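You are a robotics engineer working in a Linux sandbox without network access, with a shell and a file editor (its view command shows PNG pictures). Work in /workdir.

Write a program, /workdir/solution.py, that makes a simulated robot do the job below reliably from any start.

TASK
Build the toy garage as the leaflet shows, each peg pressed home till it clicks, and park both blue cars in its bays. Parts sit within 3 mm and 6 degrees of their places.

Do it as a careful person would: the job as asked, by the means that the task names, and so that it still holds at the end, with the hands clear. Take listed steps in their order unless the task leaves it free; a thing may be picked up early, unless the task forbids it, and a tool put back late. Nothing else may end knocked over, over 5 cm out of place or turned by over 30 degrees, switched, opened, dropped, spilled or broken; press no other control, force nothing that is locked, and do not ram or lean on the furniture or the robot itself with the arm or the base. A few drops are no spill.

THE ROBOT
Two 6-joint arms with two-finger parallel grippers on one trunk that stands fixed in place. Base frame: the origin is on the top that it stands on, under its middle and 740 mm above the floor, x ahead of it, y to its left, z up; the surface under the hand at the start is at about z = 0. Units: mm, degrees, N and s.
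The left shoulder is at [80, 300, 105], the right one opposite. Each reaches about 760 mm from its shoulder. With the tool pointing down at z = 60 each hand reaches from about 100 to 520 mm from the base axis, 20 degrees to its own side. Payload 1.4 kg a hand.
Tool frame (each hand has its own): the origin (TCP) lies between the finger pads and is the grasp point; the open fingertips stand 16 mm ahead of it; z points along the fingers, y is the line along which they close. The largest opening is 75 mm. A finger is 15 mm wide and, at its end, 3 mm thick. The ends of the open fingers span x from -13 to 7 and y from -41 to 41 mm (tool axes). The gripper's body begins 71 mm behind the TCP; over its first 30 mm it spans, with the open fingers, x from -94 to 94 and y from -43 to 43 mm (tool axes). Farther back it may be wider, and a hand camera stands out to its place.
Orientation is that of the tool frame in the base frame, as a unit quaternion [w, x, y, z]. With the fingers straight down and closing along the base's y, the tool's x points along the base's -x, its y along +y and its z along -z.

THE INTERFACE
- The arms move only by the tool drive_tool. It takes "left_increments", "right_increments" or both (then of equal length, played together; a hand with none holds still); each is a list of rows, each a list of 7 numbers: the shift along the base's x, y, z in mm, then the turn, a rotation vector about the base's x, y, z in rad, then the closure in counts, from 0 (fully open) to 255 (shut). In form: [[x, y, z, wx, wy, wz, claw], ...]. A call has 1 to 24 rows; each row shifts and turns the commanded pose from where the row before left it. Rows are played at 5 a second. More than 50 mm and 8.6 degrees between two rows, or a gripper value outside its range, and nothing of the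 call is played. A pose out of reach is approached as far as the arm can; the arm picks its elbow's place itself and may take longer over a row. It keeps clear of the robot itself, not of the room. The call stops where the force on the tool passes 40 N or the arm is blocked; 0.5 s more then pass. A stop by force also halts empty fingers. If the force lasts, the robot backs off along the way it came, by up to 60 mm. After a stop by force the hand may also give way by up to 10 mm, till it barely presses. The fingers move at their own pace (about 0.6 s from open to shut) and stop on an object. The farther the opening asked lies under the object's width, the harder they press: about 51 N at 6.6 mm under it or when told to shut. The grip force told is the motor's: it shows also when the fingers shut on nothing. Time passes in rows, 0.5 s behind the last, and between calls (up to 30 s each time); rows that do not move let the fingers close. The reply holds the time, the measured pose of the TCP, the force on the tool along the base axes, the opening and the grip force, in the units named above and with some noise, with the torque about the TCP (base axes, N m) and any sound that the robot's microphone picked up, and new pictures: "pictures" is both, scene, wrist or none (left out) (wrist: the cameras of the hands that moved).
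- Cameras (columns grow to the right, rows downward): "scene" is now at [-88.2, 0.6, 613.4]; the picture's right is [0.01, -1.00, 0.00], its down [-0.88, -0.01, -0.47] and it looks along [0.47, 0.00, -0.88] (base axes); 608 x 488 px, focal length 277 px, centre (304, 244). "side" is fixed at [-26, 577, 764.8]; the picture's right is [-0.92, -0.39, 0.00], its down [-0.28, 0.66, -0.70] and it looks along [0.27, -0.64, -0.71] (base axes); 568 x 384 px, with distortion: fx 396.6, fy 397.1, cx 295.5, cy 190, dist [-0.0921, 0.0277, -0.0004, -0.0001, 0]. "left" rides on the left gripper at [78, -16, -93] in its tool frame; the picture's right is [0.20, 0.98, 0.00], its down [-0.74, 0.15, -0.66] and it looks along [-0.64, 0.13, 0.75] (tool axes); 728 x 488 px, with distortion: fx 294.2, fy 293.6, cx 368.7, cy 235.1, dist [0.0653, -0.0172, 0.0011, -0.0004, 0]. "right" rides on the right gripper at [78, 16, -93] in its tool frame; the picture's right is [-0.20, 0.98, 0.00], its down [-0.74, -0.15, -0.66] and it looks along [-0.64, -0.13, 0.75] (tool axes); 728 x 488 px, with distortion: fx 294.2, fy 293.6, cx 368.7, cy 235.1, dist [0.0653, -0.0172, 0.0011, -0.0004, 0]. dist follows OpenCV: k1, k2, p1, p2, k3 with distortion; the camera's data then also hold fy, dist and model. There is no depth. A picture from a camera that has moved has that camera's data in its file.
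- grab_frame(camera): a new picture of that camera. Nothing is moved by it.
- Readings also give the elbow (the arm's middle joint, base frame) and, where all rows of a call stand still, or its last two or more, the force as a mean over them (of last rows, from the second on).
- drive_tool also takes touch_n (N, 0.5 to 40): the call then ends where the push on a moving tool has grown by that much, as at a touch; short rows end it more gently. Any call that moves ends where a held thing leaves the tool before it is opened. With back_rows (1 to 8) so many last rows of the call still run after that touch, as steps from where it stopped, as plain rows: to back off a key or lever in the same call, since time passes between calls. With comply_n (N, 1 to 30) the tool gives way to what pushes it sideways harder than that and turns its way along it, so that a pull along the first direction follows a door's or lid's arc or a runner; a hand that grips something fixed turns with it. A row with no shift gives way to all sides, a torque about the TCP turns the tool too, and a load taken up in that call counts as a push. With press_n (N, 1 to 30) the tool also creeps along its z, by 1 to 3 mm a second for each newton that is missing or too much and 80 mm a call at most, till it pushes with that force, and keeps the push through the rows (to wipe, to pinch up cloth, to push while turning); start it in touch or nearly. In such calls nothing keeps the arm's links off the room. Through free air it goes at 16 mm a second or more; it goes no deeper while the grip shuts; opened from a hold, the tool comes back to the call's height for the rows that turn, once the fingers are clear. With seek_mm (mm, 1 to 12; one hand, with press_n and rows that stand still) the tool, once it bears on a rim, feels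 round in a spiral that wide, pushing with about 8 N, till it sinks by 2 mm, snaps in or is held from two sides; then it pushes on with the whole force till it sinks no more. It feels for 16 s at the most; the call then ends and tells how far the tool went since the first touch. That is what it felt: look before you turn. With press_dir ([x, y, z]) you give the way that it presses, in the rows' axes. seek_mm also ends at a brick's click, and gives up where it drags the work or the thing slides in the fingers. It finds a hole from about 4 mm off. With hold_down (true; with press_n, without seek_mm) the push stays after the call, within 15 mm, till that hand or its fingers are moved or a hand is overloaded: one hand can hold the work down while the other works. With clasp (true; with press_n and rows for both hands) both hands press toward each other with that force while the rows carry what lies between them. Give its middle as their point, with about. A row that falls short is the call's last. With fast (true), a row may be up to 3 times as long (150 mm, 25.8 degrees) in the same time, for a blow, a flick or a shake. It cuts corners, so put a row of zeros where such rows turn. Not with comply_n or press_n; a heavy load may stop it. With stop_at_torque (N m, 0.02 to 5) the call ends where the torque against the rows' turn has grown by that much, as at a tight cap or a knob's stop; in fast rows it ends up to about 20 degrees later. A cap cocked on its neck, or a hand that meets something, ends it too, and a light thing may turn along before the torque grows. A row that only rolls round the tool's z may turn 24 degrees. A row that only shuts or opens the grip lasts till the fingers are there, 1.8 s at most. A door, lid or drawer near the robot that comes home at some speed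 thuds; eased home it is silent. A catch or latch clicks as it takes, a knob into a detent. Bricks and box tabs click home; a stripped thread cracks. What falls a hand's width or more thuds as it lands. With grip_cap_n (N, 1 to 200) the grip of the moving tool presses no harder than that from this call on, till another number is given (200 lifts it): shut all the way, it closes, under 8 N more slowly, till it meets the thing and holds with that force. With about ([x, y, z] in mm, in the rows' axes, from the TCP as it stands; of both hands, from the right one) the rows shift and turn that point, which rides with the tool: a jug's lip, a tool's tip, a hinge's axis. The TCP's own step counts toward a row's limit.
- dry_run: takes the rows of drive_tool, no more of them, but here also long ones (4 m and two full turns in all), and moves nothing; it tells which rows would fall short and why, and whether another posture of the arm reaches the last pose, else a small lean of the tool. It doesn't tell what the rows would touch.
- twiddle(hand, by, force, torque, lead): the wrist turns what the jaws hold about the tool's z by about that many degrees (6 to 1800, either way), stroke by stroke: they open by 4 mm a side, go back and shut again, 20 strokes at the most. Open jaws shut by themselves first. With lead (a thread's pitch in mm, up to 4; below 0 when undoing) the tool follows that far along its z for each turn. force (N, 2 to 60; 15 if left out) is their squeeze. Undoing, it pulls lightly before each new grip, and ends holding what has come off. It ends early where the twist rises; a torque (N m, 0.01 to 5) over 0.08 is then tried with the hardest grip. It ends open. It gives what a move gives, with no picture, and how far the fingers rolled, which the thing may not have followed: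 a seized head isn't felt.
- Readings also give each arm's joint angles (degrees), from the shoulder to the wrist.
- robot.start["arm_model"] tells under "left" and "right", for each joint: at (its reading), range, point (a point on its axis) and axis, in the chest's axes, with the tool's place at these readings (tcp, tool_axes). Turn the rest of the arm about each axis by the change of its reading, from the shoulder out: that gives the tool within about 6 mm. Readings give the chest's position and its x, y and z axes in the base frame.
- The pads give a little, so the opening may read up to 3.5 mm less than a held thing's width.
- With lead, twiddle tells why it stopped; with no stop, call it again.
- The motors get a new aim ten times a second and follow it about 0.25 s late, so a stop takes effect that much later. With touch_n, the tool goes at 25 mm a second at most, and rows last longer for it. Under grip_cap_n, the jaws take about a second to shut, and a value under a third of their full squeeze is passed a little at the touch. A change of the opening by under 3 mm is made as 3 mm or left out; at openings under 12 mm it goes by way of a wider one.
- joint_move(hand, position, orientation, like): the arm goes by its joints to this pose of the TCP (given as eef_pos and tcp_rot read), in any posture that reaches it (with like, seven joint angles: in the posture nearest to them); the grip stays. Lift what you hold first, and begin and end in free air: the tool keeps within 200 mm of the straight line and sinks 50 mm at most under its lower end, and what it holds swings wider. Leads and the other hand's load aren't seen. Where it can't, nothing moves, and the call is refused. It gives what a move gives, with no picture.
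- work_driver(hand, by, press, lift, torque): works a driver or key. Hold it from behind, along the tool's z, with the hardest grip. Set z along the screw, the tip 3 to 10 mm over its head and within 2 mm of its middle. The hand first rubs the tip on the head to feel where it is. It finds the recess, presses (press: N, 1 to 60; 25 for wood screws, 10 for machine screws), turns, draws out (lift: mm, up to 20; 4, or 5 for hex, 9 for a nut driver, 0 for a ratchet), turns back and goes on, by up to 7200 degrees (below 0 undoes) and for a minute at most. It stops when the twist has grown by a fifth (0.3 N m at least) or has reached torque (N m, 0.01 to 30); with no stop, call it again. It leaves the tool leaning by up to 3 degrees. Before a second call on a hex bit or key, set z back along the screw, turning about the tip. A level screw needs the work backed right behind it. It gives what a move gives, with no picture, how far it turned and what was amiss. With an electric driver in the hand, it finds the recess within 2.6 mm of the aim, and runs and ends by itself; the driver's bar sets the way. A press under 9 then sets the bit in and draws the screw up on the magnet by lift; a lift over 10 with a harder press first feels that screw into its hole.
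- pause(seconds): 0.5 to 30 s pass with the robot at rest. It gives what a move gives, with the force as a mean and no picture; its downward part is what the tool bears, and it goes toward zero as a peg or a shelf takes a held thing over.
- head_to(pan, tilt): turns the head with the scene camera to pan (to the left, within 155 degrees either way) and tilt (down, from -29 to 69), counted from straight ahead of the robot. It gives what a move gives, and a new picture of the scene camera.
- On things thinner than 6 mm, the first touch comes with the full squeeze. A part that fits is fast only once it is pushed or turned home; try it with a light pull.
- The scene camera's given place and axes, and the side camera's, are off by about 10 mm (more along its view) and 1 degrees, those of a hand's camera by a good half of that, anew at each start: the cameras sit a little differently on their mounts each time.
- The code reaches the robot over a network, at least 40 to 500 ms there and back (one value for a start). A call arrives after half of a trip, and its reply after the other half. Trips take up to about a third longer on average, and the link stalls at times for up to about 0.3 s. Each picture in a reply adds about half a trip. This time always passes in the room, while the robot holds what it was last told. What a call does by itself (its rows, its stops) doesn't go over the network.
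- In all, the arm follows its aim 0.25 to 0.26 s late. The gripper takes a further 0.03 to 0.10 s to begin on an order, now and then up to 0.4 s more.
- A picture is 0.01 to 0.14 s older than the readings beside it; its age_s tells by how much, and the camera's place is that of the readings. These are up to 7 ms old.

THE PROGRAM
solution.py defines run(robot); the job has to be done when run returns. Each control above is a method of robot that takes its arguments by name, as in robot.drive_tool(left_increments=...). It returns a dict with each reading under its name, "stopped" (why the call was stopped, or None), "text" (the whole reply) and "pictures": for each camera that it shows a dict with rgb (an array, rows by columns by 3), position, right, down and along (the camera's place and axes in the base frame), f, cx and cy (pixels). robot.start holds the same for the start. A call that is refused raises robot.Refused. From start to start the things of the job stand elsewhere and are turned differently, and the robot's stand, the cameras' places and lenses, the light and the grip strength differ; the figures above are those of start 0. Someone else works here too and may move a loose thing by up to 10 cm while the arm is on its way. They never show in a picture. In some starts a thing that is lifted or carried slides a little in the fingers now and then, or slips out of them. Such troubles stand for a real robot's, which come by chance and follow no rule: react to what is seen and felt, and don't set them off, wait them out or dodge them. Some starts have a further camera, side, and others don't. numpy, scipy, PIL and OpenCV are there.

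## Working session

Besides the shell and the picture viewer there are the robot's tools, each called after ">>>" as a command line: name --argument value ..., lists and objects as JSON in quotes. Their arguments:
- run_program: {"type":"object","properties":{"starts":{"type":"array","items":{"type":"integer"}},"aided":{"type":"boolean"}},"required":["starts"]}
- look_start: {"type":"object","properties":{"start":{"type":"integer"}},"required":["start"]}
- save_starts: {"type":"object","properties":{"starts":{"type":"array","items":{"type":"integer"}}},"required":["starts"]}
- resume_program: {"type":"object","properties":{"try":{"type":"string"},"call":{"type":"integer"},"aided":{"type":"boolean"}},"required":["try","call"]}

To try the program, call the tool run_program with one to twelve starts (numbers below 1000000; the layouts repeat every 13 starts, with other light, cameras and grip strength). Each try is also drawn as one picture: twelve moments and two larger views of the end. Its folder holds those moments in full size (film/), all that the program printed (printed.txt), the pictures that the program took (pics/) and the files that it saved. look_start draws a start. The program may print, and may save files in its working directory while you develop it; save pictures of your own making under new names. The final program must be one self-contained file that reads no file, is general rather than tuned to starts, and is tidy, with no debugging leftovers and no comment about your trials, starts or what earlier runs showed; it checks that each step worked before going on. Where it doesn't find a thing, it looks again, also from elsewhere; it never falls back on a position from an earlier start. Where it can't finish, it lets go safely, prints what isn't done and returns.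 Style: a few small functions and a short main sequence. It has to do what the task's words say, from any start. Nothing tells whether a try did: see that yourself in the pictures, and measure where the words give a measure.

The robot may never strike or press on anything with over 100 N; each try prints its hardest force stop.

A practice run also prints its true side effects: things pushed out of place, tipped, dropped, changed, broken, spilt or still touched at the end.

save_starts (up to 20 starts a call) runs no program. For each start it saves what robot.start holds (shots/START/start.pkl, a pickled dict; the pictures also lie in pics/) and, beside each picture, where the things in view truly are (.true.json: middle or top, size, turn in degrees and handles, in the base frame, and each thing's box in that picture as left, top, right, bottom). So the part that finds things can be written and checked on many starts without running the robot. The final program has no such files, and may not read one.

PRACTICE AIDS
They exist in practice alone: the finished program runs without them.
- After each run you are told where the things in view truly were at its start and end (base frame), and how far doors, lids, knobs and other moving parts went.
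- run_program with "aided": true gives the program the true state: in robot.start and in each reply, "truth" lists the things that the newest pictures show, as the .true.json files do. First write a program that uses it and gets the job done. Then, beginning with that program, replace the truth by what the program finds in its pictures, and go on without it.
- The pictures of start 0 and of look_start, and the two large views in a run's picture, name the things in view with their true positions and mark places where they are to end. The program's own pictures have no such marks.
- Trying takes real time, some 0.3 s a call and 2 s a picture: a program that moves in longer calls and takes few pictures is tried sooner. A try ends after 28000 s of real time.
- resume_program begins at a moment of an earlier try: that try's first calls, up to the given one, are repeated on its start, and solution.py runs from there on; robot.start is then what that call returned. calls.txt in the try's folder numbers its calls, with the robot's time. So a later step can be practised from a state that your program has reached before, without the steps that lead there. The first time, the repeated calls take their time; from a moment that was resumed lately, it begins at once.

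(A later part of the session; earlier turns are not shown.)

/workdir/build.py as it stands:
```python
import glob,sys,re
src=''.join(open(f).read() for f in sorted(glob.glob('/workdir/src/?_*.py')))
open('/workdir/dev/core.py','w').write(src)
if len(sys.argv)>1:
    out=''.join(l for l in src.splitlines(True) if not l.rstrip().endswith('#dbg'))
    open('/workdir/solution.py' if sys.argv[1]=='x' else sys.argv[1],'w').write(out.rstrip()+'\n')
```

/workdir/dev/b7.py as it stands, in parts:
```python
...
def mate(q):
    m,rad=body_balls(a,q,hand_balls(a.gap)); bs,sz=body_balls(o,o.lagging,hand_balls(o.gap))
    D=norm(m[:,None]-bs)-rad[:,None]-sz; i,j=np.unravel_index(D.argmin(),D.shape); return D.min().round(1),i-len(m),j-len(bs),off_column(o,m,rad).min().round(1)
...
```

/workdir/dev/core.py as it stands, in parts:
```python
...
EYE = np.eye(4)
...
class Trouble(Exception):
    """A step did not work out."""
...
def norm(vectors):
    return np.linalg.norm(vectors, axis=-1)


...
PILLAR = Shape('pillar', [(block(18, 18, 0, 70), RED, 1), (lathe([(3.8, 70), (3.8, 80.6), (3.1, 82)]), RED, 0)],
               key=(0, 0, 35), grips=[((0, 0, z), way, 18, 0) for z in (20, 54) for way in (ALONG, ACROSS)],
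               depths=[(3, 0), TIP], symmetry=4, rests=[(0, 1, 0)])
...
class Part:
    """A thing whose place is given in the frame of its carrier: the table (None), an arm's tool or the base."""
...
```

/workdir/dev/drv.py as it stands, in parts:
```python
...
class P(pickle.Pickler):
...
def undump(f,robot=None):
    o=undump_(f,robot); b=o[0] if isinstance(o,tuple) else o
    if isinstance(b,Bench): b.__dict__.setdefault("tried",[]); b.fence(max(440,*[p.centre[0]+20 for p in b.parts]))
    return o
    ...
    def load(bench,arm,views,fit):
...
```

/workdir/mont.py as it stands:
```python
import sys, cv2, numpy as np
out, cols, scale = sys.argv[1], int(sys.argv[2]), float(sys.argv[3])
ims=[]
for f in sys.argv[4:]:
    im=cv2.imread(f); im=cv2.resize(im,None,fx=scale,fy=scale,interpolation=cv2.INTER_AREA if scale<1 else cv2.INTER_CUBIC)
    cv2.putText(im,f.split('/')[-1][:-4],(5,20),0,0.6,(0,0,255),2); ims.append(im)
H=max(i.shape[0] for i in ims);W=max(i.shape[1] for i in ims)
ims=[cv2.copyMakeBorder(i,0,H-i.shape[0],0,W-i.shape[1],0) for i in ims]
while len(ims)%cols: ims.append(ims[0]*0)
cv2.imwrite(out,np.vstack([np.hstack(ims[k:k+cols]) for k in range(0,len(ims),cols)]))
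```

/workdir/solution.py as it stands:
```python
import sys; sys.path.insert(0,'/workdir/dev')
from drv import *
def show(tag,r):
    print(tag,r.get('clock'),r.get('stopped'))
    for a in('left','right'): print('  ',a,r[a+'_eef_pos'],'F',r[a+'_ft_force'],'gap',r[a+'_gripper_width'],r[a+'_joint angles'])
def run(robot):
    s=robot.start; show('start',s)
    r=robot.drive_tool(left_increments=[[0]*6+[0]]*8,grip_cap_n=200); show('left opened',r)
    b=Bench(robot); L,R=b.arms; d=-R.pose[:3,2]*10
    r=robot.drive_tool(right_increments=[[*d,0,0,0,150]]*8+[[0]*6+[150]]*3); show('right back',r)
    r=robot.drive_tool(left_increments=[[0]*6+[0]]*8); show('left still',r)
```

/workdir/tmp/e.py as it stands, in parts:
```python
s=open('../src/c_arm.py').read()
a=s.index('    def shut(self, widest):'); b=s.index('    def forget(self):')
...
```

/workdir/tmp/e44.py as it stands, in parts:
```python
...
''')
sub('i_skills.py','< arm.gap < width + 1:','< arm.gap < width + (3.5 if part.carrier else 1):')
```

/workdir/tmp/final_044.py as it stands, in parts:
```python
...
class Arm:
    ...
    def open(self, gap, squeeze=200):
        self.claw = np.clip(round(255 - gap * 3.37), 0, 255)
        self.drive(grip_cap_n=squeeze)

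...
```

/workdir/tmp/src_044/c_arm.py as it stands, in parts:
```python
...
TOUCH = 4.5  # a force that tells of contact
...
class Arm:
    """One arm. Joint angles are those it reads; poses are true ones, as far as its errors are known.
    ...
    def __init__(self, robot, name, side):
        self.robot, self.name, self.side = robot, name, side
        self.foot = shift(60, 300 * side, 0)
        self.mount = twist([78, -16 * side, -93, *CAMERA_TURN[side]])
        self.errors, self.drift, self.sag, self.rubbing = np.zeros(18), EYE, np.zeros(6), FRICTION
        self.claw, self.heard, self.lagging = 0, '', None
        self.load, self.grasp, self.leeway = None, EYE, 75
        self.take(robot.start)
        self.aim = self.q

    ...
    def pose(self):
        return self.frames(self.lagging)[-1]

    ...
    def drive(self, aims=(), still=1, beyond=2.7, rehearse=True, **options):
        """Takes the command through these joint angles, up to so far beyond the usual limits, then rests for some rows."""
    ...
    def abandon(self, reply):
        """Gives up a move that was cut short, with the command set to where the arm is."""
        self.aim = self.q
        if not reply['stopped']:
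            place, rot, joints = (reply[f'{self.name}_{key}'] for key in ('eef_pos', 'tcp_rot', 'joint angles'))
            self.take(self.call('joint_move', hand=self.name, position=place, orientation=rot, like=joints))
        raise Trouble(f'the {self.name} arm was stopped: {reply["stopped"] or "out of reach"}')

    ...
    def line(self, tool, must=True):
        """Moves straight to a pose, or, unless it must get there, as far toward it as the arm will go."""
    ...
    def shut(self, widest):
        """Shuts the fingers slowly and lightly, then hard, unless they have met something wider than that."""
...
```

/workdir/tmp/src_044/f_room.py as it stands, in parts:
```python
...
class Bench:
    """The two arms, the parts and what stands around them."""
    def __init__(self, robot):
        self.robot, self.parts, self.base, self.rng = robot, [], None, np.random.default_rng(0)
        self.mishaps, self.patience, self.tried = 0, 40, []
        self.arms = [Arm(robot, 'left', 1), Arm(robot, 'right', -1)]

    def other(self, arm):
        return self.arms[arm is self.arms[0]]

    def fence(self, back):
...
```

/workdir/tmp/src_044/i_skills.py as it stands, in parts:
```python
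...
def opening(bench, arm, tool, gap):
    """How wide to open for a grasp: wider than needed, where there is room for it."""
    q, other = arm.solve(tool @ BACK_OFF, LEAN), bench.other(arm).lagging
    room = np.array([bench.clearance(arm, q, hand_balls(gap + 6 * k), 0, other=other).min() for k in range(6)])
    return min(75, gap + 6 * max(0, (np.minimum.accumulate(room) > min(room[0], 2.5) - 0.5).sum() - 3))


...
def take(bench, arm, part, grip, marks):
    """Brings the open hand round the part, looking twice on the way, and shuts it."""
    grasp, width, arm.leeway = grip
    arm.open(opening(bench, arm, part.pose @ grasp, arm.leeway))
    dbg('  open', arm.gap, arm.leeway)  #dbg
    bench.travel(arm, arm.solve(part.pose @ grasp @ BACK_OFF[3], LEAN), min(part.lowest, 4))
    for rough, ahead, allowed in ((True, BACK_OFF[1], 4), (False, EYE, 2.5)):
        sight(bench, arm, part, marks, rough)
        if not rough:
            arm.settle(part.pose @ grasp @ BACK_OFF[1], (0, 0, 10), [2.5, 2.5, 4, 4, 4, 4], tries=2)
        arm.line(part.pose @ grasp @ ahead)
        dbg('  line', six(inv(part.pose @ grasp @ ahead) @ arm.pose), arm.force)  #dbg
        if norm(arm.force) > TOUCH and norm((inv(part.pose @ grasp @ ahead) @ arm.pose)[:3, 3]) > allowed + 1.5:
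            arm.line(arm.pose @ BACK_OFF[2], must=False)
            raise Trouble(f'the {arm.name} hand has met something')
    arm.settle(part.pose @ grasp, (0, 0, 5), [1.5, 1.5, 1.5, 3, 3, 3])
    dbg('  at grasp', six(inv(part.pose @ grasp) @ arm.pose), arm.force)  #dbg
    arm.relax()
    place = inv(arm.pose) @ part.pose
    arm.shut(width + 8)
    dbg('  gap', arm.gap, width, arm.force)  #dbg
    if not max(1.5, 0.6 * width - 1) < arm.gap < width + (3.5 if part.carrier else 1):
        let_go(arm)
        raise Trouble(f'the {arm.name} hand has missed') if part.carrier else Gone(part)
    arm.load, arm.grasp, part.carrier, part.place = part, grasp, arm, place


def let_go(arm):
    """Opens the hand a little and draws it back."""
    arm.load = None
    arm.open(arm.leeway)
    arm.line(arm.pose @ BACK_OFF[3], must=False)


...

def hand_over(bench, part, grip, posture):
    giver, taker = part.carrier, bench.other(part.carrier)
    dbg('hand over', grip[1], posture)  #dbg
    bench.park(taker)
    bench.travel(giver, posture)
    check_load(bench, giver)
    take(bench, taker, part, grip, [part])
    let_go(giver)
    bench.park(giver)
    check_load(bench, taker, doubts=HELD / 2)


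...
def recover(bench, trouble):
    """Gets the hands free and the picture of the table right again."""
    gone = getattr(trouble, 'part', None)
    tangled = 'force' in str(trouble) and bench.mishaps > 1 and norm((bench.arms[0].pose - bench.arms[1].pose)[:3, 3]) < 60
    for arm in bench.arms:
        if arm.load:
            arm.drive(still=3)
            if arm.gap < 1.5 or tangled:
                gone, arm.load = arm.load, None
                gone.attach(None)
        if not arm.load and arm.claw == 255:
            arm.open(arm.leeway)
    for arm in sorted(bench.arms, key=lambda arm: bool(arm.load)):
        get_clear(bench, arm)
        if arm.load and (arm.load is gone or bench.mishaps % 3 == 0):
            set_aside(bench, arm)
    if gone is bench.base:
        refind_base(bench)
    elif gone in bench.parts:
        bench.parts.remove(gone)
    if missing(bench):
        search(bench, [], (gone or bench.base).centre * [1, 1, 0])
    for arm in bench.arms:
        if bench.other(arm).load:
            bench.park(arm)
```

>>> resume_program --try "045_start159" --call 683

```text
start 159: the program ran to its end; ended at 881 s after 3 calls; force stops 1, the hardest at 44 N; side effects: none; picture: runs/048_start159/film.png
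truly, at the start (base frame, mm): garage base middle [322.0, 212.0, 12.0], turned -16.0 degrees; parking deck middle [378.0, 489.0, 25.0], turned -90.0 degrees; mini coupe middle [221.0, -19.0, 17.0], turned -102.0 degrees; mini coupe middle [240.0, -155.0, 17.0], turned -90.0 degrees; fuel pump middle [391.0, -142.0, 12.0], turned -166.0 degrees; fuel pump middle [400.0, -192.0, 27.0], turned -90.0 degrees; pillar middle [465.0, -18.0, 45.0], turned -90.0 degrees; pillar middle [465.0, -76.0, 45.0], turned -90.0 degrees; pillar middle [465.0, -134.0, 45.0], turned -90.0 degrees; pillar middle [465.0, -192.0, 45.0], turned -90.0 degrees; garage ramp middle [233.0, 489.0, 45.0], turned -90.0 degrees; lamp post middle [400.0, -18.0, 38.0], turned -90.0 degrees; lamp post middle [400.0, -76.0, 38.0], turned -90.0 degrees; parking sign middle [330.0, -192.0, 36.0], turned -90.0 degrees; railing middle [330.0, -12.0, 9.0], turned 162.0 degrees; railing middle [295.0, -129.0, 9.0], turned 93.0 degrees
truly, at the end (base frame, mm): garage base middle [321.0, 212.0, 12.0], turned -16.0 degrees; parking deck middle [378.0, 489.0, 25.0], turned -90.0 degrees; mini coupe middle [221.0, -19.0, 17.0], turned -102.0 degrees; mini coupe middle [240.0, -155.0, 17.0], turned -90.0 degrees; fuel pump middle [286.0, 223.0, 37.0], turned 164.0 degrees; fuel pump middle [240.0, 236.0, 37.0], turned 163.0 degrees; pillar middle [340.0, 277.0, 55.0], turned -16.0 degrees; pillar middle [302.0, 147.0, 55.0], turned -16.0 degrees; pillar middle [223.0, 312.0, 55.0], turned 75.0 degrees; pillar middle [364.0, -5.0, 22.0], turned 73.0 degrees; garage ramp middle [233.0, 489.0, 45.0], turned -90.0 degrees; lamp post middle [407.0, 19.0, 16.0], turned -101.0 degrees; lamp post middle [414.0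, -38.0, 11.0], turned -111.0 degrees; parking sign middle [330.0, -192.0, 36.0], turned -90.0 degrees; railing middle [330.0, -13.0, 9.0], turned 162.0 degrees; railing middle [295.0, -129.0, 9.0], turned 93.0 degrees
start 873.1 stopped in row 16 (right hand): the force on the tool passed its limit at 44 N (the readings are from after the stop) (hand on the other arm); the commanded pose is now the measured one
   left [354.1, -79.5, 311.3] F [-0.3, -5.5, 0.7] gap 7.7 [32.1, 22.8, 0.0, 106.1, -72.3, 31.1, 95.0]
   right [345.8, -99.7, 323.2] F [0.4, 5.2, 1.8] gap 30.8 [13.7, -24.3, 0.0, 114.8, 11.5, 41.6, 5.2]
left opened 875.8 None
   left [362.7, -71.8, 310.9] F [0.6, -1.5, -0.3] gap 75.0 [30.7, 22.8, 0.0, 106.2, -72.3, 30.8, 95.1]
   right [351.0, -96.7, 324.3] F [0.4, 0.8, 1.5] gap 30.9 [14.0, -23.7, 0.0, 115.6, 8.0, 41.2, 4.3]
right back 878.6 None
   left [362.7, -71.7, 310.7] F [1.0, -0.6, 0.3] gap 75.0 [30.7, 22.8, 0.0, 106.2, -72.3, 30.8, 95.1]
   right [321.8, -167.2, 330.5] F [-0.1, 1.2, -1.4] gap 30.9 [-3.9, -30.6, 0.0, 115.8, 20.8, 24.7, -3.1]
left still 880.9 None
   left [362.7, -71.6, 310.5] F [-0.1, -0.7, 0.1] gap 75.0 [30.7, 22.8, 0.0, 106.3, -72.3, 30.8, 95.1]
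   right [321.8, -167.2, 330.6] F [0.6, 0.6, -0.2] gap 30.9 [-3.9, -30.7, 0.0, 115.8, 20.8, 24.7, -3.1]
```

```bash
cd /workdir && cp tmp/final_044.py solution.py && cat > dev/b23.py <<'EOF'
from drv import *
for d in sorted(glob.glob('/workdir/runs/03[3-9]_start*')+glob.glob('/workdir/runs/040_start*')):
    if not os.path.exists(d+'/log.pkl'): continue
    log=pickle.load(open(d+'/log.pkl','rb')); D=[(k,a,r) for k,(n,a,r) in enumerate(log) if n=='drive_tool']
    for i,(k,a,r) in enumerate(D[:-2]):
        if r['stopped']:
            g='left' if 'left_increments' in a else 'right'; t='right' if g=='left' else 'left'
            z=[np.array(D[j][2][t+'_eef_pos']) for j in (i-2,i-1,i,i+1)]
            if t+'_increments' not in D[i+1][1]: print(d[-8:],k,r['stopped'][28:62],(z[1]-z[0]).round(1),(z[2]-z[1]).round(1),(z[3]-z[1]).round(1))
EOF
cd dev && python b23.py | head -24
```

```text
_start76 295 d): the held thing left the tool;  [-0.1  0.   0.1] [-0.1  0.1  0.2] [ 0.4 -0.3  0.2]
_start78 485 d): the held thing left the tool;  [-10.7 461.5 134.5] [-0.4  0.   0.7] [ 0.4 -0.3  0.6]
_start81 321 ): the held thing left the tool; t [ 0.  -0.1  0.1] [0.  0.1 0.3] [0.  0.2 0.4]
_start81 797 ): the arm was blocked; the comman [0. 0. 0.] [ 0.  -0.1  0. ] [ 0.  -0.1  0. ]
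_start81 831 ): the arm was blocked; the comman [0.  0.1 0. ] [0. 0. 0.] [ 0.  -0.1  0. ]
_start92 299 ): the held thing left the tool; t [0. 0. 0.] [-0.1  0.   0.5] [0.  0.  0.7]
start120 891 : the held thing left the tool; th [ 0.   0.  -0.1] [ 0.   0.  -0.1] [-0.1  0.1 -0.2]
```

```bash
cd /workdir && grep -n "\.other(" src/*.py | wc -l && python - <<'EOF'
import re,glob
def sub(p,old,new):
    s=open(p).read(); assert s.count(old)==1,(p,old,s.count(old)); open(p,'w').write(s.replace(old,new))
sub('src/f_room.py','''        self.arms = [Arm(robot, 'left', 1), Arm(robot, 'right', -1)]

    def other(self, arm):
        return self.arms[arm is self.arms[0]]
''','''        self.arms = left, right = [Arm(robot, 'left', 1), Arm(robot, 'right', -1)]
        left.mate, right.mate = right, left
''')
for p in glob.glob('src/?_*.py'):
    s=open(p).read(); t=re.sub(r'(?:self\.bench|bench|self)\.other\(([\w.]+)\)',r'\1.mate',s)
    if t!=s: open(p,'w').write(t)
sub('src/c_arm.py','''        self.load, self.grasp, self.leeway = None, EYE, 75
''','''        self.mate, self.load, self.grasp, self.leeway = None, None, EYE, 75
''')
sub('src/c_arm.py','''        """Gives up a move that was cut short, with the command set to where the arm is."""
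        self.aim = self.q
        if not reply['stopped']:
''','''        """Gives up a move that was cut short, with the command set to where the arm is; a stop does so to both arms."""
        self.aim = self.q
        if reply['stopped']:
            self.mate.take(reply)
            self.mate.aim = self.mate.q
        else:
''')
sub('src/i_skills.py','''< arm.gap < width + (3.5 if part.carrier else 1):''','''< arm.gap < width + 1:''')
sub('src/i_skills.py','''def hand_over(bench, part, grip, posture):
''','''def hand_over(bench, part, grip, posture):
    """Passes the part to the other hand, and takes it back if that hand turns out to have caught a finger too."""
''')
sub('src/i_skills.py','''    take(bench, taker, part, grip, [part])
    let_go(giver)
''','''    meeting, place = giver.pose, part.place
    take(bench, taker, part, grip, [part])
    let_go(giver)
    if norm(giver.force) > 2 * TOUCH:
        giver.line(meeting)
        giver.shut(75)
        giver.load, part.carrier, part.place = part, giver, place
        let_go(taker)
        raise Trouble('the hands have caught each other')
''')
sub('src/i_skills.py',"""    tangled = 'force' in str(trouble) and""","""    tangled = 'stopped' in str(trouble) and""")
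sub('dev/drv.py','''    if isinstance(b,Bench): b.__dict__''','''    if isinstance(b,Bench): b.arms[0].mate,b.arms[1].mate=b.arms[::-1]; b.__dict__''')
EOF
grep -n "\.other(\|mate" src/*.py | cut -c1-170; python build.py; awk 'length>125' src/*.py | grep -v "#dbg"; sed -i 's/bench\.other(arm)/arm.mate/' dev/una.py
cat > solution.py <<'EOF'
import sys; sys.path.insert(0,'/workdir/dev')
from drv import *
def show(tag,b):
    for a in b.arms:
        a.drive(); print(tag,a.name,a.pose[:3,3],'F',a.force,'gap',a.gap)
def run(robot):
    b=Bench(robot); L,R=b.arms
    for a in b.arms: a.claw=255; a.leeway=31
    part=Part(PILLAR,EYE); part.carrier=R; R.load=part
    b.park=lambda arm:None; b.travel=lambda *a:None; core.check_load=lambda *a,**k:None
    def take(bench,arm,part,grip,marks): arm.load,part.carrier=part,arm
    core.take=take
    try: hand_over(b,part,(EYE,18,31),R.q)
    except Trouble as t: print(t)
    show('end',b); L.drive(pictures='wrist'); R.drive(pictures='wrist')
EOF
```

```text
13
src/c_arm.py:83:        self.mate, self.load, self.grasp, self.leeway = None, None, EYE, 75
src/c_arm.py:168:            self.mate.take(reply)
src/c_arm.py:169:            self.mate.aim = self.mate.q
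src/f_room.py:59:        left.mate, right.mate = right, left
src/f_room.py:81:        mate = arm.mate
src/f_room.py:84:        beside, sizes = body_balls(mate, mate.parked if other is None else other, hand_balls(mate.gap))
src/f_room.py:104:        other = arm.mate.lagging
src/f_room.py:137:                room = self.clearance(arm, arm.parked[None], self.laden(arm), other=arm.mate.lagging)[0]
src/g_plan.py:177:    giver, taker, grasps = part.carrier, part.carrier.mate, GRASPS[part.shape]
src/h_survey.py:50:        bench.travel(arm.mate, arm.mate.parked, 90)
src/h_survey.py:179:            bench.park(arm.mate)
src/i_skills.py:50:    q, other = arm.solve(tool @ BACK_OFF, LEAN), arm.mate.lagging
src/i_skills.py:111:    bench.park(arm.mate)
src/i_skills.py:123:    giver, taker = part.carrier, part.carrier.mate
src/i_skills.py:183:    bench.park(arm.mate)
src/i_skills.py:265:        bench, watcher, socket = self.bench, self.arm.mate, self.socket
src/i_skills.py:439:    if bench.clearance(arm, arm.lagging[None], bench.laden(arm), other=arm.mate.lagging)[0] < 12:
src/i_skills.py:466:        if arm.mate.load:
```

>>> resume_program --try "045_start159" --call 677

```text
start 159: the program ran to its end; ended at 891 s after 24 calls; force stops 0; side effects: garage pillar is still touched; picture: runs/049_start159/film.png
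truly, at the start (base frame, mm): garage base middle [322.0, 212.0, 12.0], turned -16.0 degrees; parking deck middle [378.0, 489.0, 25.0], turned -90.0 degrees; mini coupe middle [221.0, -19.0, 17.0], turned -102.0 degrees; mini coupe middle [240.0, -155.0, 17.0], turned -90.0 degrees; fuel pump middle [391.0, -142.0, 12.0], turned -166.0 degrees; fuel pump middle [400.0, -192.0, 27.0], turned -90.0 degrees; pillar middle [465.0, -18.0, 45.0], turned -90.0 degrees; pillar middle [465.0, -76.0, 45.0], turned -90.0 degrees; pillar middle [465.0, -134.0, 45.0], turned -90.0 degrees; pillar middle [465.0, -192.0, 45.0], turned -90.0 degrees; garage ramp middle [233.0, 489.0, 45.0], turned -90.0 degrees; lamp post middle [400.0, -18.0, 38.0], turned -90.0 degrees; lamp post middle [400.0, -76.0, 38.0], turned -90.0 degrees; parking sign middle [330.0, -192.0, 36.0], turned -90.0 degrees; railing middle [330.0, -12.0, 9.0], turned 162.0 degrees; railing middle [295.0, -129.0, 9.0], turned 93.0 degrees
truly, at the end (base frame, mm): garage base middle [321.0, 212.0, 12.0], turned -16.0 degrees; parking deck middle [378.0, 489.0, 25.0], turned -90.0 degrees; mini coupe middle [221.0, -19.0, 17.0], turned -102.0 degrees; mini coupe middle [240.0, -155.0, 17.0], turned -90.0 degrees; fuel pump middle [286.0, 223.0, 37.0], turned 164.0 degrees; fuel pump middle [240.0, 236.0, 37.0], turned 163.0 degrees; pillar middle [340.0, 277.0, 55.0], turned -16.0 degrees; pillar middle [302.0, 147.0, 55.0], turned -16.0 degrees; pillar middle [223.0, 312.0, 55.0], turned 75.0 degrees; pillar middle [390.0, -39.0, 279.0], turned -24.0 degrees; garage ramp middle [233.0, 489.0, 45.0], turned -90.0 degrees; lamp post middle [400.0, -18.0, 38.0], turned -90.0 degrees; lamp post middle [400.0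, -76.0, 38.0], turned -90.0 degrees; parking sign middle [330.0, -192.0, 36.0], turned -90.0 degrees; railing middle [330.0, -12.0, 9.0], turned 162.0 degrees; railing middle [295.0, -129.0, 9.0], turned 93.0 degrees
hand over 18 [ 19.58  -2.63 128.77 -52.66  59.61  -8.74]
    soft 29.4 [-2.6 -2.8 -2.5]
    shut 16.9 [-0.4 -3.2 -0.3]
    shut 16.9 [-0.9 -2.4 -0.7]
the hands have caught each other
end left [397.6   20.   272.03] F [0.2 0.2 1.4] gap 31.1
end right [396.04 -29.76 277.37] F [-1.6 -0.7 -0.2] gap 16.9
```

```bash
cd /workdir && cp tmp/final_044.py solution.py; ls runs/045_start150/pics/*.png | sed 's#.*/##; s/.png//; s/_left/l/; s/_right/r/' | sort -n | tail -92 | tr '\n' ' '
```

```text
681l 685l 703l 709r 716r 720r 735r 749l 754l 770l 776l 780l 794l 810l 814l 830l 834l 841r 845r 869r 873r 879l 883l 908l 912l 916l 938l 942l 962l 966l 970l 990l 994l 1010l 1016l 1020l 1052r 1056r 1074r 1078r 1082r 1096r 1103r 1107r 1131l 1135l 1145r 1150r 1174l 1178l 1184l 1188l 1215l 1221l 1231r 1235r 1253r 1257r 1266l 1270l 1298l 1302l 1310r 1314r 1337r 1371l 1377l 1387r 1392r 1406r 1414l 1418l 1420r 1424l 1426r 1438r 1450l 1455l 1473l 1477l 1481l 1505r 1509r 1526r 1532r 1538l 1542l 1568l 1572l 1576l 1598l 1602l 
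```

```bash
cd /workdir && P=runs/045_start150/pics; python mont.py tmp/m.png 5 0.42 $(for n in 1145 1150 1174 1178 1184 1188 1215 1221 1231 1235 1253 1257 1266 1270 1298 1302 1310 1314 1337 1371 1377 1387 1392 1406 1414; do ls $P/${n}_*.png; done)
```

```text
(no output)
```

View /workdir/tmp/m.png

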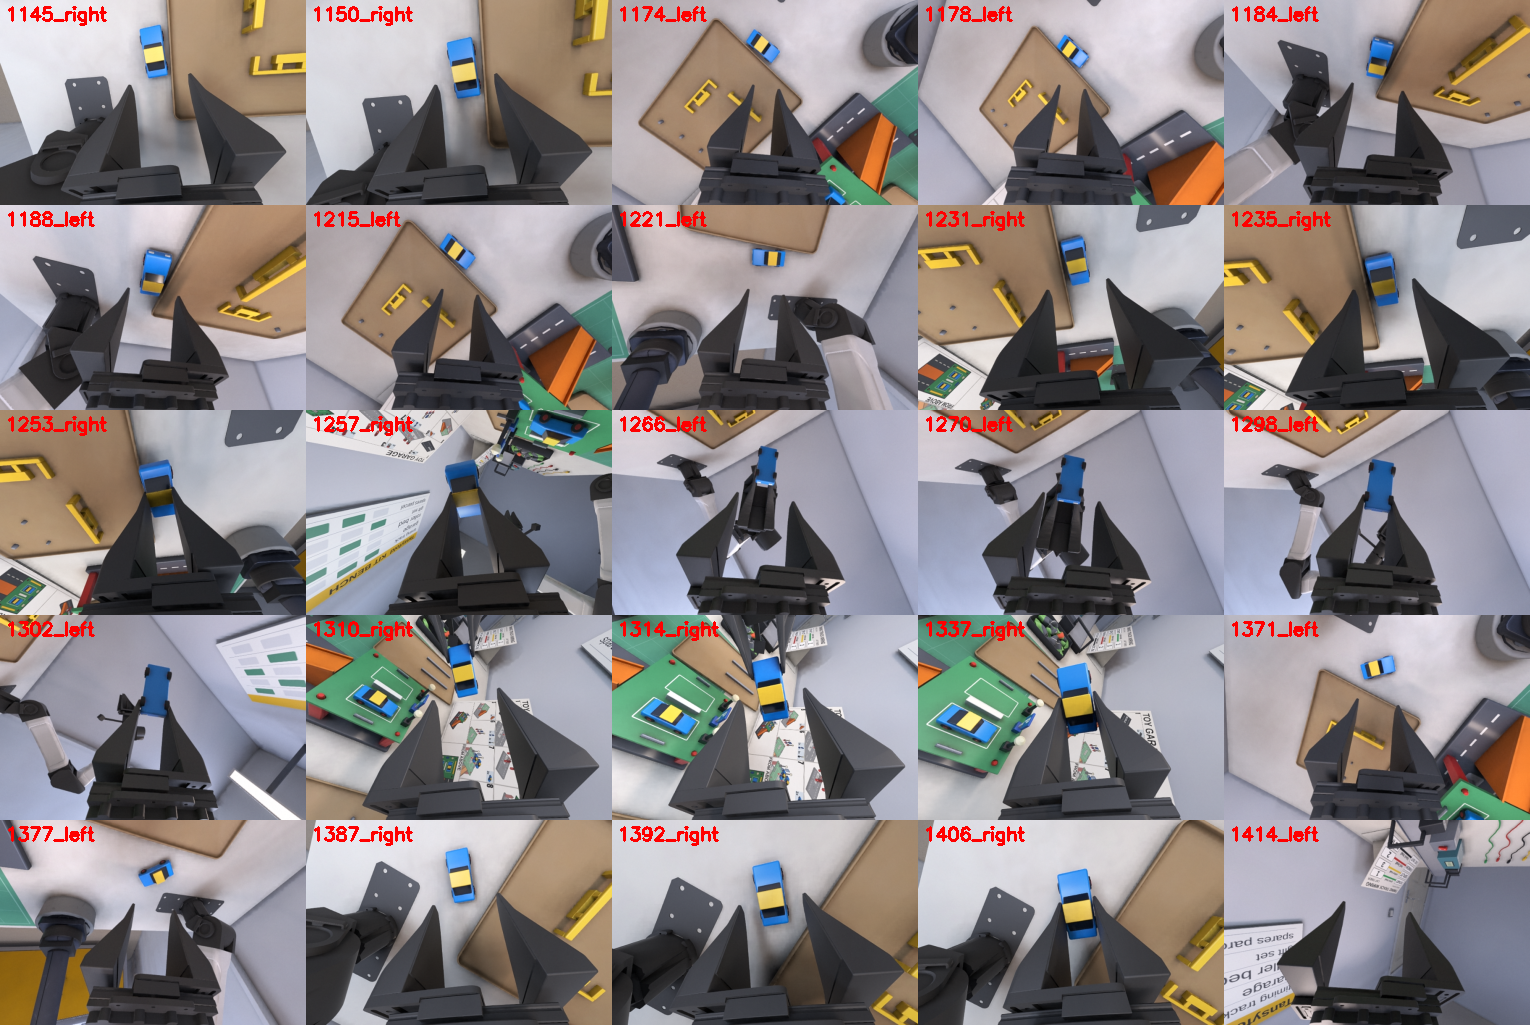

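```bash
cd /workdir && python build.py x && grep -c dbg solution.py; cp solution.py tmp/final_050.py; rm -rf tmp/src_050; cp -r src tmp/src_050; diff tmp/final_044.py solution.py | grep '^[<>]' | cut -c1-150; cd dev && sed -i 's/^def hand_over_dummy.*//' plan.py && (timeout 300 python plan.py 3 > ../tmp/p1.txt 2>&1 & timeout 300 python plan.py 7 > ../tmp/p2.txt 2>&1; wait); cut -c1-300 ../tmp/p1.txt ../tmp/p2.txt
```

```text
0
<         self.load, self.grasp, self.leeway = None, EYE, 75
>         self.mate, self.load, self.grasp, self.leeway = None, None, EYE, 75
<         """Gives up a move that was cut short, with the command set to where the arm is."""
>         """Gives up a move that was cut short, with the command set to where the arm is; a stop does so to both arms."""
<         if not reply['stopped']:
>         if reply['stopped']:
>             self.mate.take(reply)
>             self.mate.aim = self.mate.q
>         else:
<         self.arms = [Arm(robot, 'left', 1), Arm(robot, 'right', -1)]
< 
<     def other(self, arm):
<         return self.arms[arm is self.arms[0]]
>         self.arms = left, right = [Arm(robot, 'left', 1), Arm(robot, 'right', -1)]
>         left.mate, right.mate = right, left
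<         mate = self.other(arm)
>         mate = arm.mate
<         other = self.other(arm).lagging
>         other = arm.mate.lagging
<                 room = self.clearance(arm, arm.parked[None], self.laden(arm), other=self.other(arm).lagging)[0]
>                 room = self.clearance(arm, arm.parked[None], self.laden(arm), other=arm.mate.lagging)[0]
<     giver, taker, grasps = part.carrier, bench.other(part.carrier), GRASPS[part.shape]
>     giver, taker, grasps = part.carrier, part.carrier.mate, GRASPS[part.shape]
<         bench.travel(bench.other(arm), bench.other(arm).parked, 90)
>         bench.travel(arm.mate, arm.mate.parked, 90)
<             bench.park(bench.other(arm))
>             bench.park(arm.mate)
<     q, other = arm.solve(tool @ BACK_OFF, LEAN), bench.other(arm).lagging
>     q, other = arm.solve(tool @ BACK_OFF, LEAN), arm.mate.lagging
<     if not max(1.5, 0.6 * width - 1) < arm.gap < width + (3.5 if part.carrier else 1):
>     if not max(1.5, 0.6 * width - 1) < arm.gap < width + 1:
<     bench.park(bench.other(arm))
>     bench.park(arm.mate)
<     giver, taker = part.carrier, bench.other(part.carrier)
>     """Passes the part to the other hand, and takes it back if that hand turns out to have caught a finger too."""
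>     giver, taker = part.carrier, part.carrier.mate
>     meeting, place = giver.pose, part.place
>     if norm(giver.force) > 2 * TOUCH:
>         giver.line(meeting)
>         giver.shut(75)
>         giver.load, part.carrier, part.place = part, giver, place
>         let_go(taker)
>         raise Trouble('the hands have caught each other')
<     bench.park(bench.other(arm))
>     bench.park(arm.mate)
<         bench, watcher, socket = self.bench, self.bench.other(self.arm), self.socket
>         bench, watcher, socket = self.bench, self.arm.mate, self.socket
<     if bench.clearance(arm, arm.lagging[None], bench.laden(arm), other=bench.other(arm).lagging)[0] < 12:
>     if bench.clearance(arm, arm.lagging[None], bench.laden(arm), other=arm.mate.lagging)[0] < 12:
<     tangled = 'force' in str(trouble) and bench.mishaps > 1 and norm((bench.arms[0].pose - bench.arms[1].pose)[:3, 3]) < 60
>     tangled = 'stopped' in str(trouble) and bench.mishaps > 1 and norm((bench.arms[0].pose - bench.arms[1].pose)[:3, 3]) < 60
<         if bench.other(arm).load:
>         if arm.mate.load:
3 base [321. 208.] -16.0 pumH:0l pumHHH:1l pil:1l pilHH:1l pilHH:1l pil:6r dec:10l(w396 1.0 0.5 [ 105. -264.   94.]) ramHH:1l sigHH:1l lam:3l lam:4l car:0l car:3l raiH:1l raiH:1l 71
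7 base [246. 129.] -178.0 pumH:1l pumH:1l pil:5l pil:3l pil:2r pilHH:1l dec:0l(w403 1.0 0.6 [ 129. -284.  156.]) ram:1l sigHH:2l lam:3l lam:3l car:3r car:2r rai:3r raiH:2l 67
```

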